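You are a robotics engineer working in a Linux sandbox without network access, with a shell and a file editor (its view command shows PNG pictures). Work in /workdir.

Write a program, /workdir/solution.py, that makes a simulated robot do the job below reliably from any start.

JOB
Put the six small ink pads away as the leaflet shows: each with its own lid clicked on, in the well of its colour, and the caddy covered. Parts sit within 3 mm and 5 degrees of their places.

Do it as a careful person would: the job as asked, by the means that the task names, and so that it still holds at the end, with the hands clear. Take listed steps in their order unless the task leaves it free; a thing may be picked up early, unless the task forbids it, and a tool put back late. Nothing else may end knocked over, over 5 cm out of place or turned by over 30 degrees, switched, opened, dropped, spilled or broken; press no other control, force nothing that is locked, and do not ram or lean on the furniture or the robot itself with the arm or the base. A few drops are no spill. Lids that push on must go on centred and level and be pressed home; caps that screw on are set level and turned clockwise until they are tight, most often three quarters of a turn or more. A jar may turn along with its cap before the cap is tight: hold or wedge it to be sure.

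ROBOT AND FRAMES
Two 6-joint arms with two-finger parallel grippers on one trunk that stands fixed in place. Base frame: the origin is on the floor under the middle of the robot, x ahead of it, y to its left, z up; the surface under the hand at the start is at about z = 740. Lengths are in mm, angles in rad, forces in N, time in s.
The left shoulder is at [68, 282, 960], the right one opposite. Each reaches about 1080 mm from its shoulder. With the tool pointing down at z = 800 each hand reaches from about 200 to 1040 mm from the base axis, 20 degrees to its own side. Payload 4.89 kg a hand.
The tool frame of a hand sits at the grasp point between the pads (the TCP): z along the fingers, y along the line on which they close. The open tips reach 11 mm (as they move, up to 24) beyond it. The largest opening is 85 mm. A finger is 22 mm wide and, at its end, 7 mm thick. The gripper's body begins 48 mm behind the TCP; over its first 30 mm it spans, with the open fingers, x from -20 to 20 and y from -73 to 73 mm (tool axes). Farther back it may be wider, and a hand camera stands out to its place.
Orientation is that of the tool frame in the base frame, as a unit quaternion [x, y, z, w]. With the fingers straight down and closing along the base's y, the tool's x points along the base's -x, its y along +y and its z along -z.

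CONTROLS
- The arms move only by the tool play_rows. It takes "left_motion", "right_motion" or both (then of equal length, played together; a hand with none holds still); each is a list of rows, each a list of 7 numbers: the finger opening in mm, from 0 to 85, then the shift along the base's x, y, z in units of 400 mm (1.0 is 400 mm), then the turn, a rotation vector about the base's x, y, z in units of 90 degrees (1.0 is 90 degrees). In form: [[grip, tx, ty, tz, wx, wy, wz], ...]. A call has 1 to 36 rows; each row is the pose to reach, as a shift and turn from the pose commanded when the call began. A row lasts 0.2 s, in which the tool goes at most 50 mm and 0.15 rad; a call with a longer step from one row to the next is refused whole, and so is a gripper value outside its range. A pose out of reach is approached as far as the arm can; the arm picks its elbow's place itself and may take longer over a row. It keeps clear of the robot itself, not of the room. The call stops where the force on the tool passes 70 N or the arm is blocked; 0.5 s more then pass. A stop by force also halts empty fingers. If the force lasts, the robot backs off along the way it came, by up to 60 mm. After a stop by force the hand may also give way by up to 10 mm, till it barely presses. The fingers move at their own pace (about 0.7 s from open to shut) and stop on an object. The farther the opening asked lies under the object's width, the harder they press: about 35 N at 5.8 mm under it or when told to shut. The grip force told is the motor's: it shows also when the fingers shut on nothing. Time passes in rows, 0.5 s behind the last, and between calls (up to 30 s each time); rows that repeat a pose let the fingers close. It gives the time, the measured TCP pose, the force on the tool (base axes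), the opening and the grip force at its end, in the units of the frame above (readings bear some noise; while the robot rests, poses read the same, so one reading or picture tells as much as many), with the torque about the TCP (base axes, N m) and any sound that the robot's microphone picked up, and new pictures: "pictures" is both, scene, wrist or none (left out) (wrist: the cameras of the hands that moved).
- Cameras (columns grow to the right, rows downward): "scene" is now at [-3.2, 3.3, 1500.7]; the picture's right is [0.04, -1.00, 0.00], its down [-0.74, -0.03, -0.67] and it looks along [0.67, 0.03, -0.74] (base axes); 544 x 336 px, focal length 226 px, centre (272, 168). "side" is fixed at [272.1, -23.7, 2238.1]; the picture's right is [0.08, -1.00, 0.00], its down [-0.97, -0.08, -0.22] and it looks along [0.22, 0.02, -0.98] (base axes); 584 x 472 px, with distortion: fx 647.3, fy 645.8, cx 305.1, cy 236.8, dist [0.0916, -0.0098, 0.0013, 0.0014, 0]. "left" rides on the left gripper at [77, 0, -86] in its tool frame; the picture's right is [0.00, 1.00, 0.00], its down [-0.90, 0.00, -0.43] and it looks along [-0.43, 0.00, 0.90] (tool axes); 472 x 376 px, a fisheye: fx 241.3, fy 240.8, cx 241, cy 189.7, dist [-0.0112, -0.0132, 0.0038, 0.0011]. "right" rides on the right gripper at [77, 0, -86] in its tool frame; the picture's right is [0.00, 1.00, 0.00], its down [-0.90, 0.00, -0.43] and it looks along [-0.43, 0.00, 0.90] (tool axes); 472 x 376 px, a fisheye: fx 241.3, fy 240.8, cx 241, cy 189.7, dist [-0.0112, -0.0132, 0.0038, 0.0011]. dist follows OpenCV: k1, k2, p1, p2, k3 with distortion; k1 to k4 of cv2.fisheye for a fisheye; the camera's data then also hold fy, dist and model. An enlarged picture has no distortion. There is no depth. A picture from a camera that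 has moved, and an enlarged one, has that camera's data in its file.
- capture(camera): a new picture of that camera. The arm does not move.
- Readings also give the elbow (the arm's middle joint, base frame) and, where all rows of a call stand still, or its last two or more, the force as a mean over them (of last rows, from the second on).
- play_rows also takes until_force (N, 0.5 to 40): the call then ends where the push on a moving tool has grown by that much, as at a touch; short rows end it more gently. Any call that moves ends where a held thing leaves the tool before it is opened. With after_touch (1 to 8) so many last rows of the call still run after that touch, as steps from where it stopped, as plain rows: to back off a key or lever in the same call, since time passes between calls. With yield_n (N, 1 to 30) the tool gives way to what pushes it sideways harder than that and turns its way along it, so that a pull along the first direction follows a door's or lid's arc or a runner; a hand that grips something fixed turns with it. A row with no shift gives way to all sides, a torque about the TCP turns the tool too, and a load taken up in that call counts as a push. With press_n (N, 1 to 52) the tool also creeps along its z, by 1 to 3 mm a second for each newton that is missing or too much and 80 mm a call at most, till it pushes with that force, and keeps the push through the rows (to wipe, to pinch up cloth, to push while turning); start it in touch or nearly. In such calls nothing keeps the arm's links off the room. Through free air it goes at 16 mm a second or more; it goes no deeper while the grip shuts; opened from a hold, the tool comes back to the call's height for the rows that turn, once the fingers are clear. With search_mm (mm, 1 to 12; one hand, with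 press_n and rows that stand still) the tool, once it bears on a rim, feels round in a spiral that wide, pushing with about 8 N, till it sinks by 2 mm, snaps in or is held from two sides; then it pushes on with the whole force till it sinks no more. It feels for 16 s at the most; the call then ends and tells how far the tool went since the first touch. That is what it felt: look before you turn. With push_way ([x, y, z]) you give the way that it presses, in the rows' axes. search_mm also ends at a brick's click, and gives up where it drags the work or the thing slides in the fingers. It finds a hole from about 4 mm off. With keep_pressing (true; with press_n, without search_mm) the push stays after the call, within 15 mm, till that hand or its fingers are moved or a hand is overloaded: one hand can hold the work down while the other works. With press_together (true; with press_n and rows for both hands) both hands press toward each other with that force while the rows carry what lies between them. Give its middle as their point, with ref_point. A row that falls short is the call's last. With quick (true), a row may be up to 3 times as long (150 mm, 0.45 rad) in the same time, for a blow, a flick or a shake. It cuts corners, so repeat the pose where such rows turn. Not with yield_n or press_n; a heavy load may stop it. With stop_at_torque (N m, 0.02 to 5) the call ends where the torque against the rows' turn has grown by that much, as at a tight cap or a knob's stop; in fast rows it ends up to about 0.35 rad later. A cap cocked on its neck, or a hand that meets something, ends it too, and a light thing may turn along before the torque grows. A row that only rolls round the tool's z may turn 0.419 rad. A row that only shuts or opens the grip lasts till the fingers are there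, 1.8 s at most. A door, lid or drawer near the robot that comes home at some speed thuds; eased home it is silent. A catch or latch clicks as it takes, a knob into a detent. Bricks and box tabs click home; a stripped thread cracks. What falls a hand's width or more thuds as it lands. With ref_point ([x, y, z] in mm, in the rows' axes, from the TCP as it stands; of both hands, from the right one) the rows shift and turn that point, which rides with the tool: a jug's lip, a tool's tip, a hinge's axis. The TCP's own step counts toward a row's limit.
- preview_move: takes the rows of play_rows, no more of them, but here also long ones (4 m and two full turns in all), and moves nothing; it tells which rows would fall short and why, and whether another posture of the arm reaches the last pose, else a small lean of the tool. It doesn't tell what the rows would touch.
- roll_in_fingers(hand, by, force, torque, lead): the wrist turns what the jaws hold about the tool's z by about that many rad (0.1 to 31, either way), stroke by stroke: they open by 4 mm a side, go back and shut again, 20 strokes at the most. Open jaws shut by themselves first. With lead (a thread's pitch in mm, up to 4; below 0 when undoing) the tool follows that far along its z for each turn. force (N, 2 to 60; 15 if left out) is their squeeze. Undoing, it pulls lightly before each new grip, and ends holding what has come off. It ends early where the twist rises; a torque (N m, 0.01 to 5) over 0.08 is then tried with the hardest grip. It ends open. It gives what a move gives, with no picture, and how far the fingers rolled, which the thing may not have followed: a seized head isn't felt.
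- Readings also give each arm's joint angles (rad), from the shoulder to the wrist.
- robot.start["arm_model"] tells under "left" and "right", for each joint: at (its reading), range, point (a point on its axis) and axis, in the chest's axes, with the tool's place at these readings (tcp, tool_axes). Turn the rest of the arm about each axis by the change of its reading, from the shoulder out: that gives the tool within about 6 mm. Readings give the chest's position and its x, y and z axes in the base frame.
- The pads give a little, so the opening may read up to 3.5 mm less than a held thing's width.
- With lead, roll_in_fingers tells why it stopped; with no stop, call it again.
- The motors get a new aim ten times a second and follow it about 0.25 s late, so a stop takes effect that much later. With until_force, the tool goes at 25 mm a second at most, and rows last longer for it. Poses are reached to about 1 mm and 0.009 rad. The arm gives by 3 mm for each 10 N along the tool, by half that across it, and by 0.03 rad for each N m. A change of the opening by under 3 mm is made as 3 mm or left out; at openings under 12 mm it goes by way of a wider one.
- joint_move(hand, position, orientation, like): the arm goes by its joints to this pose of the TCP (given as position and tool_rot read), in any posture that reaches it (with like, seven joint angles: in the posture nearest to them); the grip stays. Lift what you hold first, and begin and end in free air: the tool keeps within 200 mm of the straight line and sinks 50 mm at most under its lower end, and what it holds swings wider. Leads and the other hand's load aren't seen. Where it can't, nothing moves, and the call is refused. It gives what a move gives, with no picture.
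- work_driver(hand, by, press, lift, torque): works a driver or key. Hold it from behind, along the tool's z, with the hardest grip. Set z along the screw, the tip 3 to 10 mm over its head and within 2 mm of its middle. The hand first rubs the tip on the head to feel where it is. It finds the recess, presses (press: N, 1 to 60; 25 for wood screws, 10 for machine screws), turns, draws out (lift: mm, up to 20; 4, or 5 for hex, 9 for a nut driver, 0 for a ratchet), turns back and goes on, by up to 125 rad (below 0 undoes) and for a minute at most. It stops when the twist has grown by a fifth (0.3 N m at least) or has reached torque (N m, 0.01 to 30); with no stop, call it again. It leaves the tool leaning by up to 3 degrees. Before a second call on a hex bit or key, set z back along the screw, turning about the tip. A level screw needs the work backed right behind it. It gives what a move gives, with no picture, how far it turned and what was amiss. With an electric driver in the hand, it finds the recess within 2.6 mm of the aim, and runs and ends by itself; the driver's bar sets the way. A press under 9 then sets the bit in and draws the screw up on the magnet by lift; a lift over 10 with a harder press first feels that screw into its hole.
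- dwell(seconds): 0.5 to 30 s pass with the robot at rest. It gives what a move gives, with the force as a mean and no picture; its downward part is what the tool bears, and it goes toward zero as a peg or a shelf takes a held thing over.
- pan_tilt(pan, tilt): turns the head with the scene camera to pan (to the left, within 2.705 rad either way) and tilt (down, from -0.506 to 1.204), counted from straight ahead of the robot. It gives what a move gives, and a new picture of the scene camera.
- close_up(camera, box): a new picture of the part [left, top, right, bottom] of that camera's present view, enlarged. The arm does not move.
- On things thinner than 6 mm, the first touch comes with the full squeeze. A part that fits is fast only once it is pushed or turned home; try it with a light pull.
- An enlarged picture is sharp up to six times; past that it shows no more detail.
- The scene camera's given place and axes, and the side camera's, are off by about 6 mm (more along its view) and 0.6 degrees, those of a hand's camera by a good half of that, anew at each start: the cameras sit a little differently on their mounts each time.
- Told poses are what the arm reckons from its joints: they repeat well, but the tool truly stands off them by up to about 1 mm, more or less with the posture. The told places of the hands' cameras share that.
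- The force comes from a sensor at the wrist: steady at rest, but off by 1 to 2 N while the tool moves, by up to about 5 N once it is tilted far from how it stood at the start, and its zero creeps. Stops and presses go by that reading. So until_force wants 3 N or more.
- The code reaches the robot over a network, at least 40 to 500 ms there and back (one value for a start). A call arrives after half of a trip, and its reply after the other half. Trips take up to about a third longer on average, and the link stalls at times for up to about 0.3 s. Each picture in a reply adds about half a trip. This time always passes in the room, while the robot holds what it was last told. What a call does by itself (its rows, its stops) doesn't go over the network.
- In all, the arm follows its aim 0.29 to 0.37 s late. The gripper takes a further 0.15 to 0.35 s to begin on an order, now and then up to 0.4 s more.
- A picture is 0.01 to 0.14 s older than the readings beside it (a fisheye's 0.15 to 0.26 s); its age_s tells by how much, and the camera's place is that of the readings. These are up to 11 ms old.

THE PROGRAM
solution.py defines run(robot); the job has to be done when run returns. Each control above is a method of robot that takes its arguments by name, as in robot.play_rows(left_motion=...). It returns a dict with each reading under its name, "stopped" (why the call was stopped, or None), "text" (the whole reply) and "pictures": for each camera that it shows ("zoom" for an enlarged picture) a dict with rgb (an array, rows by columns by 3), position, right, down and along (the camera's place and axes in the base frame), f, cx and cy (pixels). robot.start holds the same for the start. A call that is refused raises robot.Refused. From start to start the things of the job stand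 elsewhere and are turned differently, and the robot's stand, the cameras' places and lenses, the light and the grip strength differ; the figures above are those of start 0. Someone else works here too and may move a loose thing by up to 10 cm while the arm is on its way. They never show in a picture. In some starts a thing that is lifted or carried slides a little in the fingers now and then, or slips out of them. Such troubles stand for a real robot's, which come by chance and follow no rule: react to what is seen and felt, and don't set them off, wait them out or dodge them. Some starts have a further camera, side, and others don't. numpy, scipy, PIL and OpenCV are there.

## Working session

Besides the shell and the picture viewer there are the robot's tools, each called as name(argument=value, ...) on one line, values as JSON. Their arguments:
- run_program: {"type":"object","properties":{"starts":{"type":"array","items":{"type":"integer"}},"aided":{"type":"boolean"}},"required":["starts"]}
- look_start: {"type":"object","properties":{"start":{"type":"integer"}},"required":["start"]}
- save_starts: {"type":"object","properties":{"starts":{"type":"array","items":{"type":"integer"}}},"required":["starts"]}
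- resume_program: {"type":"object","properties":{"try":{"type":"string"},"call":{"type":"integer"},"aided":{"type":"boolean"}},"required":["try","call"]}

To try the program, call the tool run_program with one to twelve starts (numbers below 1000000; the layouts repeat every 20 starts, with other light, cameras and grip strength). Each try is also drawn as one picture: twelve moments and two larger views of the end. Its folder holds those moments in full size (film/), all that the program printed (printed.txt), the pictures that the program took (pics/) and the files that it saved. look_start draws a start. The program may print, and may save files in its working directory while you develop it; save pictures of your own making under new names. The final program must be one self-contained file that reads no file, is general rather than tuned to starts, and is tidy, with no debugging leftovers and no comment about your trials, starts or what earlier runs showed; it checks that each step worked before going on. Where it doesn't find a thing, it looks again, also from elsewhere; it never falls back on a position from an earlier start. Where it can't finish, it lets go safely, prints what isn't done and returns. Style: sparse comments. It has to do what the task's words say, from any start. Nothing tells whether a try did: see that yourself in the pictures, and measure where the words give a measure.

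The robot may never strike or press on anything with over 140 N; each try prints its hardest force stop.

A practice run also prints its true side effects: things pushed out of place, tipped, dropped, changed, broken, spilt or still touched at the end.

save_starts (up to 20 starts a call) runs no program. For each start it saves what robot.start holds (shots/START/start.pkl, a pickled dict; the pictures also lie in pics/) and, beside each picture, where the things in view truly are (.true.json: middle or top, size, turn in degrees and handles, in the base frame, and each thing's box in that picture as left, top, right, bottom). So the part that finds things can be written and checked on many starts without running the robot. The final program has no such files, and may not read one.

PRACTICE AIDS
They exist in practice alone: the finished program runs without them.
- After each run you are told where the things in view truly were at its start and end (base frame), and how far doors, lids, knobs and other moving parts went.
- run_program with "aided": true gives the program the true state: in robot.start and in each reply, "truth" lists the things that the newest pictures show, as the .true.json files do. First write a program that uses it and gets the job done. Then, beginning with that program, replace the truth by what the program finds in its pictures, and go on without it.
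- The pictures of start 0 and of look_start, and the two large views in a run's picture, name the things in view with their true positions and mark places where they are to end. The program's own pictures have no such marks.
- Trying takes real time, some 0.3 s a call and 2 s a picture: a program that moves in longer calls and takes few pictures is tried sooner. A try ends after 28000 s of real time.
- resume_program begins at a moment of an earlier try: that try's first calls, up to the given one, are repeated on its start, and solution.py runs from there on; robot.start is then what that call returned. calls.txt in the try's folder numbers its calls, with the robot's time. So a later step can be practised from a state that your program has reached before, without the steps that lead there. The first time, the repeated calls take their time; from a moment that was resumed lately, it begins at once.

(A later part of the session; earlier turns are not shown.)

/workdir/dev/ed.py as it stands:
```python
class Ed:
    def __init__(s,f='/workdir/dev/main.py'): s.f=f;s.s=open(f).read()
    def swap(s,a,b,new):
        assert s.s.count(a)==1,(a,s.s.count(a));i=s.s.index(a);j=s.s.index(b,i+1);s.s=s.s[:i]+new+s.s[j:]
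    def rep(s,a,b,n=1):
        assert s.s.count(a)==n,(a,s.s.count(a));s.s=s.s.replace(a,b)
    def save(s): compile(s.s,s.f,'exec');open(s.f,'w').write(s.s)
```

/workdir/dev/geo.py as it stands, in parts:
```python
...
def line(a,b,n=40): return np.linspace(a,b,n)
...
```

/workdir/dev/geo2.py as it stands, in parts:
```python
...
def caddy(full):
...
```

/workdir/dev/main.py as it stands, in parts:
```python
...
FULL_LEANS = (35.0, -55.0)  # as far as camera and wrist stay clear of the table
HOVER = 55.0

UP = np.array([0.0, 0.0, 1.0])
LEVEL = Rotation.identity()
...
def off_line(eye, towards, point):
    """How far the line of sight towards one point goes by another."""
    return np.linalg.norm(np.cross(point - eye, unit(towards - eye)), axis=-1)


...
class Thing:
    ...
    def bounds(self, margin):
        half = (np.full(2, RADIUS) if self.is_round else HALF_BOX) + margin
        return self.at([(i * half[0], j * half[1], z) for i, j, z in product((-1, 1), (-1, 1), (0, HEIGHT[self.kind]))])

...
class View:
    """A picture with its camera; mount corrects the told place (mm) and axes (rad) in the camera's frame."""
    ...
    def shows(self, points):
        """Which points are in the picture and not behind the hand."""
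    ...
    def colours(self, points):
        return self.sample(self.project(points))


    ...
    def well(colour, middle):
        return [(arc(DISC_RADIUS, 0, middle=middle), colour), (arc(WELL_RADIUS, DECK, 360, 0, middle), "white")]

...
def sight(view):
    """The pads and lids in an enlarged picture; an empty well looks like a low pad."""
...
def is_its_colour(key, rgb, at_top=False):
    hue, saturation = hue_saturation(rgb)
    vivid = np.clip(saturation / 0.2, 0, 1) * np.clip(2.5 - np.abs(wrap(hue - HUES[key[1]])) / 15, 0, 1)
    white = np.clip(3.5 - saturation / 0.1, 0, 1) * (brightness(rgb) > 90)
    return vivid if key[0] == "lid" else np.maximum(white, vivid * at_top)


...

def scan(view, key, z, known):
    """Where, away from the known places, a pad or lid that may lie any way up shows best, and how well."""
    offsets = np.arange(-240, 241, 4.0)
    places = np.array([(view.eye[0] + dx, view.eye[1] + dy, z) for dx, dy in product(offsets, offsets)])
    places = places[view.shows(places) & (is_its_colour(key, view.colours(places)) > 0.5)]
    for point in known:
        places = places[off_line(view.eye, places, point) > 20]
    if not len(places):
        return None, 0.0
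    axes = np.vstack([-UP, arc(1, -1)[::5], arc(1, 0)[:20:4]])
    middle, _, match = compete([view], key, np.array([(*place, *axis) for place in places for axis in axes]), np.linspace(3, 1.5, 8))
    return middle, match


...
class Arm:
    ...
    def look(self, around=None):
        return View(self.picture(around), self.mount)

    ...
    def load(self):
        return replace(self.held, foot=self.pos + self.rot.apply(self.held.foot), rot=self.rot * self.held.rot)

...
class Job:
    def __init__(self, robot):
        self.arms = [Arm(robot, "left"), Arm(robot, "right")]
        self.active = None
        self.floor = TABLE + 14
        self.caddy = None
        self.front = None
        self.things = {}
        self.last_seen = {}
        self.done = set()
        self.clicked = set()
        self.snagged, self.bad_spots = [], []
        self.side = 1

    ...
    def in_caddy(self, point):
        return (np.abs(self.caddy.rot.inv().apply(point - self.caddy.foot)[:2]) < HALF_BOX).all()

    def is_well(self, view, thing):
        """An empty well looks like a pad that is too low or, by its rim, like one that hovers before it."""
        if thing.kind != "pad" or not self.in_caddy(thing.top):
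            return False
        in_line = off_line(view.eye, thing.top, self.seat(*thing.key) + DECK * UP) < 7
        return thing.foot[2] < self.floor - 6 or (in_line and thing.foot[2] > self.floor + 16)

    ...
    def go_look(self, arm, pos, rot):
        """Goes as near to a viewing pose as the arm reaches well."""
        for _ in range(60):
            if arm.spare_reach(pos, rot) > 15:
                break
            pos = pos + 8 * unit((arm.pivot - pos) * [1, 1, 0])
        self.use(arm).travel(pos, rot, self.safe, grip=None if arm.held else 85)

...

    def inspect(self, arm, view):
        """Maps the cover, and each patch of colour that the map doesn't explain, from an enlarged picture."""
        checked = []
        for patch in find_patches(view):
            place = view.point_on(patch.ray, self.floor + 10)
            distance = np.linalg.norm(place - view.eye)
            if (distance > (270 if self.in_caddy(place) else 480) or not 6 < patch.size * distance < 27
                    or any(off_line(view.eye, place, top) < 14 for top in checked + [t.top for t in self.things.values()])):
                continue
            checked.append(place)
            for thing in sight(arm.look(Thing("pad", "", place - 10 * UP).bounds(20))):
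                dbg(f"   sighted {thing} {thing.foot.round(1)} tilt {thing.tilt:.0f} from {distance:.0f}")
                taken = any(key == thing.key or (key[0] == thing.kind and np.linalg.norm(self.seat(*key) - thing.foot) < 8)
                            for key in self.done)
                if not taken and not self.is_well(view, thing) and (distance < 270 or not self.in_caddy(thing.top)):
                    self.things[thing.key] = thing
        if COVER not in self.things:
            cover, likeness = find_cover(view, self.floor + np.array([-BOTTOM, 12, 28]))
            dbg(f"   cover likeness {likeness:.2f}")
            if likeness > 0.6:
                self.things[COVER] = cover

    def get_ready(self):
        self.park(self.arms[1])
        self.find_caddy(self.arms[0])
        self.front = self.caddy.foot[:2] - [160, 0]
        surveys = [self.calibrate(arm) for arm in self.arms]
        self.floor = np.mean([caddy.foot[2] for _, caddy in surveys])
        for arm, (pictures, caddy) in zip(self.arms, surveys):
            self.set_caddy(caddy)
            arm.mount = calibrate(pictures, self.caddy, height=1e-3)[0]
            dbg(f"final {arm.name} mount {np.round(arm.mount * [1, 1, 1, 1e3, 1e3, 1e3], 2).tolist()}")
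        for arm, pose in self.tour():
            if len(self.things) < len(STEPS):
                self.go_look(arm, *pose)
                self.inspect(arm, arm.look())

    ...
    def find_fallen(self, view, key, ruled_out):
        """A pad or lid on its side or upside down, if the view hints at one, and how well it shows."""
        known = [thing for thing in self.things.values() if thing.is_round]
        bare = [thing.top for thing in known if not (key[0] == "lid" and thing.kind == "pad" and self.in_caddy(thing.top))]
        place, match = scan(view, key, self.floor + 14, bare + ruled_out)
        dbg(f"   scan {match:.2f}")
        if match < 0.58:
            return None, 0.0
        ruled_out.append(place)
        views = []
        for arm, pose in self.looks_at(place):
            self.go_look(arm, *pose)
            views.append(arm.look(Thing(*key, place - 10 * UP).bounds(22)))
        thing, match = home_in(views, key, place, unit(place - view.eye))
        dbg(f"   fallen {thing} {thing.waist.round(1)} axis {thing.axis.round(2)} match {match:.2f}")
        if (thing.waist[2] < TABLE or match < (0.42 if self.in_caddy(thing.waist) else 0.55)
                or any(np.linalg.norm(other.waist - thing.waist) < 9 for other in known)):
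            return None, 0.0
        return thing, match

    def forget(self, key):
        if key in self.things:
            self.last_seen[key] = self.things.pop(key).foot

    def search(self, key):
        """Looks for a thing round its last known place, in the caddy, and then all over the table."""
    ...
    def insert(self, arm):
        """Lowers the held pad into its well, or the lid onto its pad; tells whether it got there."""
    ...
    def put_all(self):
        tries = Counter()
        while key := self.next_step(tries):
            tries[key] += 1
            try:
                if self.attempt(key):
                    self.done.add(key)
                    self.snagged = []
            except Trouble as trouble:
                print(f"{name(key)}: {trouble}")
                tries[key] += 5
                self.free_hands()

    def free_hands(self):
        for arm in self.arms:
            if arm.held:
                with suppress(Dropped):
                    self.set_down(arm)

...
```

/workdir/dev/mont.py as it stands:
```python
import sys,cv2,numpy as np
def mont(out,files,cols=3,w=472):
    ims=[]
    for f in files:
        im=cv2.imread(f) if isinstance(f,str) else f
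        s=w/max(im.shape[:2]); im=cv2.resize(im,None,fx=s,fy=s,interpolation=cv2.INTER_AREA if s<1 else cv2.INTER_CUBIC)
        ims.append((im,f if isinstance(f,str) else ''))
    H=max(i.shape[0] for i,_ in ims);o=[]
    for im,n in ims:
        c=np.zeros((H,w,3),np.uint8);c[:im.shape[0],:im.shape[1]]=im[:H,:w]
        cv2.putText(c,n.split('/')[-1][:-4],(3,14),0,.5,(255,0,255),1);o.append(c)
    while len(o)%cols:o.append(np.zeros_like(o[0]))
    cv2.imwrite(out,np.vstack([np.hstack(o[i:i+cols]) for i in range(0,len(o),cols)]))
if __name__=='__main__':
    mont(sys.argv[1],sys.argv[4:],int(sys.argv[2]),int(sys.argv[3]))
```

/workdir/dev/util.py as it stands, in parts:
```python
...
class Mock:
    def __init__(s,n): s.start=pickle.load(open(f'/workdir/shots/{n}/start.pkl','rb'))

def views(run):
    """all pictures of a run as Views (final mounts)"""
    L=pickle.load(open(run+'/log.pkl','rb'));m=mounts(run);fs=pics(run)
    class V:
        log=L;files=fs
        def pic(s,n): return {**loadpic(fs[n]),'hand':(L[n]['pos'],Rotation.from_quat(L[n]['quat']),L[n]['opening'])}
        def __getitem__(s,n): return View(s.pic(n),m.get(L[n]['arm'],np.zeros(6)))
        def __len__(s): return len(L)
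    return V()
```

```bash
cd /workdir; cat > /tmp/a.py <<'E'
import sys;sys.path.insert(0,'/workdir/dev')
from util import *
V=views('runs/032_start84')
ims=[cv2.resize(V[n].rgb[:,:,::-1],(590,470)) for n in (32,33,36)]
for n in (30,31,32,33,34,35,36): print(n,V.files[n],V.log[n]['pos'])
cv2.imwrite('/tmp/a.png',np.hstack(ims))
E
python3 /tmp/a.py; sed -n '/^cover/,$p' runs/032_start86/debug.txt
```

```text
30 runs/032_start84/pics/064_left.png [750.5 420.  959.6]
31 runs/032_start84/pics/065_zoom.png [750.5 420.  959.6]
32 runs/032_start84/pics/066_zoom.png [750.5 420.  959.6]
33 runs/032_start84/pics/068_left.png [859.6  59.6 910.3]
34 runs/032_start84/pics/069_zoom.png [859.6  59.6 910.3]
35 runs/032_start84/pics/070_zoom.png [859.6  59.6 910.3]
36 runs/032_start84/pics/071_zoom.png [859.6  59.6 910.3]
```

View /tmp/a.png

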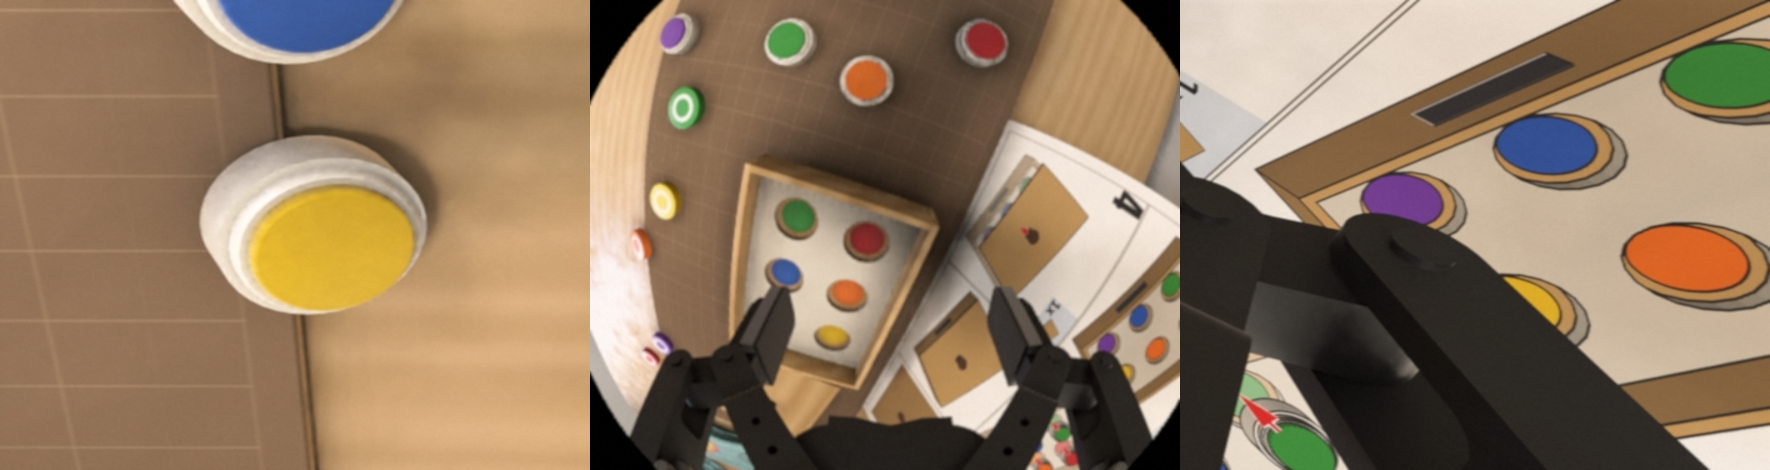

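```bash
cd /workdir; python3 - <<'E'
import json,glob
for n in range(20):
    T={}
    for f in glob.glob(f'shots/{n}/pics/*.true.json'):
        d=json.load(open(f))
        for t in (d if isinstance(d,list) else d.get('things',[])):
            T[t['name']]=t
    L=[(k,t.get('middle',t.get('top')),t.get('size'),t.get('turn')) for k,t in T.items() if 'leaf' in k.lower() or 'caddy'==k]
    P=[t.get('middle',t.get('top')) for k,t in T.items() if 'pad' in k or 'lid' in k]
    print(n,L,max(p[0] for p in P if p))
E
grep -n -A60 -m1 '^ *cover$' runs/032_start86/debug.txt | cut -c1-200; grep -c BLOCKED runs/032*/debug.txt; grep -h "sighted" runs/0{26,31,32}*/debug.txt | python3 -c "
import sys,re
for l in sys.stdin:
    m=re.search(r'sighted (\w+ \w+) \[(.*?)\] tilt (\d+) from (\d+)',l)
    p=[float(x) for x in m[2].split()]
    if p[0]>930: print(m[1],p,m[3],m[4])
"
```

```text
136: cover
137-   [80]   caddy [689.2  70.3 753.9] 1.3 -> [689.6  70.7 753.8] 0.79 share 0.99
138-   [81]   check purple [ 0.9 -0.5 -0.1] 1.00
139-   check blue [-0.3  0.6 -0.1] 1.00
140-   check green [ 0.8  0.5 -0.5] 1.00
141-   check yellow [ 0.8 -0.5 -0.3] 1.00
142-   check orange [-0.1  0.   0. ] 1.00
143-   check red [ 0.1  0.3 -0.6] 1.00
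144-   [82]   saw cover at [ 730.5 -225.7  747.2] tilt 0.6 yaw -0.11 share 1.00 likeness 1.00
145-   shut 25.6
146-   [83]   in hand [-0.17 -1.7  -3.58] rot [-3.5 -0.2 -1.8] share 0.97
147-   fixed [-0.15 -0.12 -3.53] rot [-4.3 -0.1 -1.8] share 0.97
148-   dipped True -0.5 force [-0.3  1.3 -1.3]
149-   drawn force [ 1.7  1.5 -0.7]
150-   drawn force [-0.3  1.9 -0.7]
151-   flat force [-0.9 -0.2  4.2]
152-   touch [ 0.6  -5.87  4.11] True force [-0.8  0.5  1.6]
153-   set down cover at [ 689.9 -203.9  751.8] quarters 0 yaw 2.769919718757677 touch 3.9
154- cover
155-   [84]   caddy [689.   68.  753.9] -0.3 -> [689.9  68.  753.7] 0.30 share 0.99
156-   [85]   check purple [ 1.1 -0.7 -0.7] 1.00
157-   check blue [ 0.1  0.6 -0.7] 1.00
158-   check green [ 1.   0.4 -0.8] 1.00
159-   check yellow [ 1.  -0.7 -0.7] 1.00
160-   check orange [ 0.3 -0.  -0.6] 1.00
161-   check red [ 0.3  0.2 -0.8] 1.00
162-   [86]   saw cover at [ 689.5 -205.6  747.6] tilt 0.6 yaw -0.60 share 1.00 likeness 1.00
163-   shut 25.6
164-   [87]   in hand [-0.14  0.6  -0.35] rot [-1.  -0.  -0.1] share 0.93
165-   fixed [-0.12  0.05 -0.37] rot [-0.7 -0.  -0. ] share 0.93
166-   dipped True 0.1 force [-0.3  1.5 -1.4]
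167-   drawn force [ 2.7 -0.6 -1.3]
168-   drawn force [ 0.1 -4.3 -0.2]
169-   flat force [ 0.5 -0.2  1.2]
170-   touch [-0.09  5.59  1.31] True force [0.  1.8 0.2]
171-   [88]   saw cover at [690.   72.4 782.3] tilt 0.2 yaw 0.08 share 1.00 likeness 1.00
172-   cover off [ 0.1 -1.2 -0.4] tilt 0.0
runs/032_start78/debug.txt:0
runs/032_start79/debug.txt:0
runs/032_start80/debug.txt:0
runs/032_start81/debug.txt:0
runs/032_start82/debug.txt:0
runs/032_start83/debug.txt:0
runs/032_start84/debug.txt:0
runs/032_start85/debug.txt:0
runs/032_start86/debug.txt:0
runs/032_start87/debug.txt:0
runs/032_start88/debug.txt:0
runs/032_start89/debug.txt:0
yellow pad [970.1, 328.8, 747.8] 0 416
red pad [936.0, 336.8, 742.9] 19 389
blue pad [937.3, 390.4, 745.5] 1 392
blue pad [936.0, 317.4, 743.3] 21 406
yellow pad [971.1, 328.1, 747.1] 0 429
yellow pad [930.7, 311.4, 746.2] 1 402
blue pad [1228.4, 33.5, 762.1] 28 478
red pad [938.7, 336.0, 741.3] 19 407Traceback (most recent call last):
  File "<stdin>", line 10, in <module>
ValueError: max() iterable argument is empty
```

```bash
cd /workdir; ls shots/0/pics; head -c 1500 shots/0/pics/*side*.true.json; echo; python3 - <<'E'
import json,glob
for n in range(20):
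    T={}
    for f in glob.glob(f'shots/{n}/**/*.true.json',recursive=True):
        d=json.load(open(f))
        if n==0: print(type(d), (list(d)[:3] if isinstance(d,dict) else d[0]))
        break
E
```

```text
000_left.json
000_left.png
000_left.true.json
000_right.json
000_right.png
000_right.true.json
000_scene.json
000_scene.png
000_scene.true.json
000_side.json
000_side.png
000_side.true.json
{"time_s": 0.0, "things": [{"name": "ink caddy", "centre": [820.0, -50.0, 768.0], "size": [220.0, 158.0, 41.0], "yaw": -90.0, "tilt": 0, "foot_top_z": [748.0, 789.0], "box": [289, 112, 387, 186]}, {"name": "small ink pad", "centre": [805.0, 342.0, 759.0], "size": [40.0, 40.0, 23.0], "yaw": -120.0, "tilt": 0, "foot_top_z": [748.0, 771.0], "box": [166, 136, 184, 153]}, {"name": "small ink pad", "centre": [797.0, 121.0, 759.0], "size": [40.0, 40.0, 23.0], "yaw": -155.0, "tilt": 0, "foot_top_z": [748.0, 771.0], "box": [258, 146, 274, 163]}, {"name": "small ink pad", "centre": [874.0, 376.0, 759.0], "size": [40.0, 40.0, 23.0], "yaw": 149.0, "tilt": 0, "foot_top_z": [748.0, 771.0], "box": [155, 107, 173, 125]}, {"name": "small ink pad", "centre": [867.0, 103.0, 759.0], "size": [40.0, 40.0, 23.0], "yaw": -71.0, "tilt": 0, "foot_top_z": [748.0, 771.0], "box": [268, 119, 284, 137]}, {"name": "small ink pad", "centre": [778.0, 216.0, 759.0], "size": [40.0, 40.0, 23.0], "yaw": 7.0, "tilt": 0, "foot_top_z": [748.0, 771.0], "box": [217, 150, 235, 168]}, {"name": "small ink pad", "centre": [538.0, 56.0, 751.0], "size": [40.0, 40.0, 23.0], "yaw": 30.0, "tilt": 0, "foot_top_z": [740.0, 763.0], "box": [275, 254, 293, 272]}, {"name": "caddy cover", "centre": [818.0, -315.0, 764.0], "size": [220.0, 158.0, 32.0], "yaw": 89.0, "tilt": 0, "foot_top_z": [748.0, 780.0], "box": [400, 124, 498, 196]},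 {"name": "small ink lid", "centre": [651.0, 15.0, 754.0], "size": [40.0, 40.0, 12.0], "yaw": -43.0, "
<class 'dict'> ['time_s', 'things']
```

```bash
cd /workdir; python3 - <<'E'
import json,glob
for n in range(20):
    T=[]
    for f in glob.glob(f'shots/{n}/pics/*.true.json'):
        T+=json.load(open(f))['things']
    L={(t['name'],tuple(t['centre']),tuple(t['size']),t['yaw']) for t in T if 'leaf' in t['name'].lower() or 'instr' in t['name'].lower()}
    C={tuple(t['centre']) for t in T if t['name']=='ink caddy'}
    P=[t['centre'] for t in T if 'small ink' in t['name']]
    print(n,L,C,max(p[0] for p in P if p))
print({t['name'] for t in T})
E
```

```text
0 set() {(820.0, -50.0, 768.0)} 874.0
1 set() {(870.0, 0.0, 768.0)} 970.0
2 set() {(770.0, 0.0, 768.0)} 807.0
3 set() {(822.0, 0.0, 768.0)} 930.0
4 set() {(820.0, -50.0, 768.0)} 881.0
5 set() {(823.0, 96.0, 768.0)} 875.0
6 set() {(689.0, 72.0, 768.0)} 822.0
7 set() {(720.0, 50.0, 768.0)} 797.0
8 set() {(815.0, -39.0, 768.0)} 938.0
9 set() {(770.0, 0.0, 768.0)} 841.0
10 set() {(877.0, 16.0, 768.0)} 923.0
11 set() {(770.0, 100.0, 768.0)} 838.0
12 set() {(870.0, 50.0, 768.0)} 937.0
13 set() {(820.0, -50.0, 768.0)} 834.0
14 set() {(810.0, -48.0, 768.0)} 897.0
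15 set() {(873.0, 54.0, 768.0)} 893.0
16 set() {(770.0, 100.0, 768.0)} 864.0
17 set() {(820.0, -100.0, 768.0)} 937.0
18 set() {(811.0, -74.0, 768.0)} 884.0
19 set() {(820.0, -50.0, 768.0)} 884.0
{'brown project board', 'ink caddy', 'small ink pad', 'caddy cover', 'small ink lid'}
```

View /workdir/start0/pics/000_side.png

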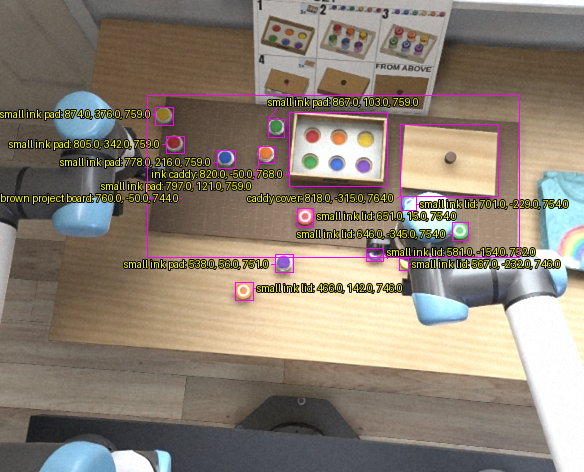

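```bash
cd /workdir; cat > /tmp/a.py <<'E'
import sys;sys.path.insert(0,'/workdir/dev')
from util import *
ims=[]
for n in (6,7,2,9,11,16,4,18):
    p=pickle.load(open(f'shots/{n}/start.pkl','rb'))['pictures']['scene']
    v=View(p,np.zeros(6))
    X,Y=np.meshgrid(np.arange(1400,500,-2.),np.arange(450,-450,-2.),indexing='ij')
    im=v.colours(np.stack([X,Y,X*0+741],-1)).astype(np.uint8)[:,:,::-1].copy()
    for x in (1000,1100,1200): cv2.line(im,(0,(1400-x)//2),(20,(1400-x)//2),(0,0,255),1);cv2.putText(im,str(x),(22,(1400-x)//2+4),0,.4,(0,0,255),1)
    cv2.putText(im,str(n),(400,20),0,.7,(0,0,255),2)
    ims.append(im)
cv2.imwrite('/tmp/a.png',np.vstack([np.hstack(ims[:4]),np.hstack(ims[4:])]))
E
python3 /tmp/a.py
```

```text
(no output)
```

View /tmp/a.png

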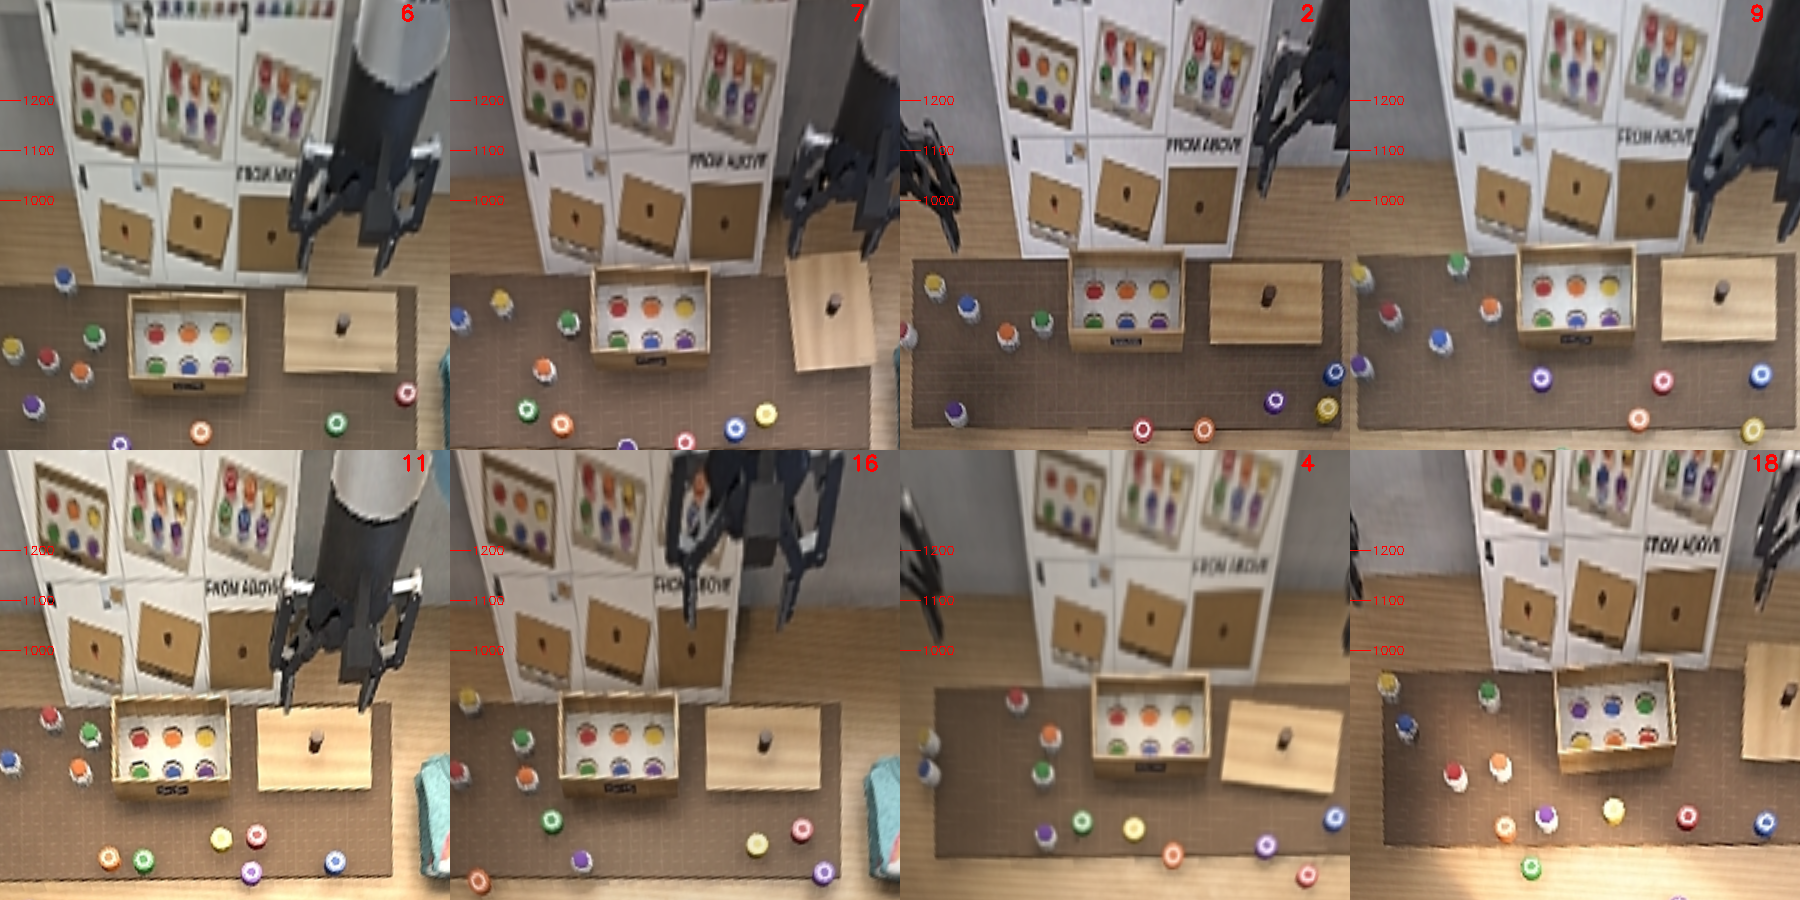

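```bash
cd /workdir; cat > /tmp/e.py <<'E'
import sys;sys.path.insert(0,'/workdir/dev')
from ed import Ed
e=Ed()
e.rep('''HOVER = 55.0
''','''HOVER = 55.0
LEAFLET = 230.0  # this far behind the caddy, pads and lids are only drawn ones
''')
e.rep('''        self.front = None
''','''        self.front, self.farthest = None, np.inf
''')
e.rep('''        """Goes as near to a viewing pose as the arm reaches well."""
''','''        """Goes as near to a viewing pose as the arm reaches well and the leaflet allows."""
        pos = np.minimum(pos, [self.farthest - 80, np.inf, np.inf])
''')
e.rep('''        self.front = self.caddy.foot[:2] - [160, 0]
''','''        self.front, self.farthest = self.caddy.foot[:2] - [160, 0], self.caddy.foot[0] + LEAFLET
''')
e.rep('''            if (distance > (270 if self.in_caddy(place) else 480) or not 6 < patch.size * distance < 27
                    or any(off_line(view.eye, place, top) < 14 for top in checked + [t.top for t in self.things.values()])):
                continue
            checked.append(place)
            for thing in sight(arm.look(Thing("pad", "", place - 10 * UP).bounds(20))):
''','''            known = checked + [thing.top for thing in self.things.values()]
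            if (not self.is_in_sight(view, place) or not 6 < patch.size * distance < 27
                    or any(off_line(view.eye, place, top) < 14 for top in known)):
                continue
            checked.append(place)
            for thing in sight(arm.look(Thing("pad", "", place - 10 * UP).bounds(20))):
''')
e.rep('''                if not taken and not self.is_well(view, thing) and (distance < 270 or not self.in_caddy(thing.top)):
''','''                if not taken and not self.is_well(view, thing) and self.is_in_sight(view, thing.top):
''')
e.rep('''    def inspect(self, arm, view):
''','''    def is_in_sight(self, view, place):
        """Near enough to tell a pad from a well, and not on the leaflet."""
        return np.linalg.norm(place - view.eye) < (270 if self.in_caddy(place) else 500) and place[0] < self.farthest

    def inspect(self, arm, view):
''')
e.rep('''def scan(view, key, z, known):''','''def scan(view, key, z, farthest, known):''')
e.rep('''    places = places[view.shows(places) & (is_its_colour(key, view.colours(places)) > 0.5)]
''','''    places = places[view.shows(places) & (is_its_colour(key, view.colours(places)) > 0.5) & (places[:, 0] < farthest)]
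''')
e.rep('scan(view, key, self.floor + 14, bare + ruled_out)','scan(view, key, self.floor + 14, self.farthest, bare + ruled_out)')
e.rep('''                tries[key] += 5
                self.free_hands()
''','''                tries[key] += 5
                self.free_hands()
                self.forget(key)
''')
e.save()
E
python3 /tmp/e.py; cp dev/main.py solution.py; cp dev/main.py dev/main_v10.py; grep -n "def forget" -A4 dev/main.py
```

```text
1033:    def forget(self, key):
1034-        if key in self.things:
1035-            self.last_seen[key] = self.things.pop(key).foot
1036-
1037-    def search(self, key):
```

```bash
cd /workdir; sed -i 's/(270 if self.in_caddy(place) else 500)/(270 if self.in_caddy(place) else 480)/' dev/main.py; cp dev/main.py solution.py; cp dev/main.py dev/main_v10.py; df -h /workdir | tail -1
```

```text
/dev/vda        252G  3.1G   79G   4% /
```

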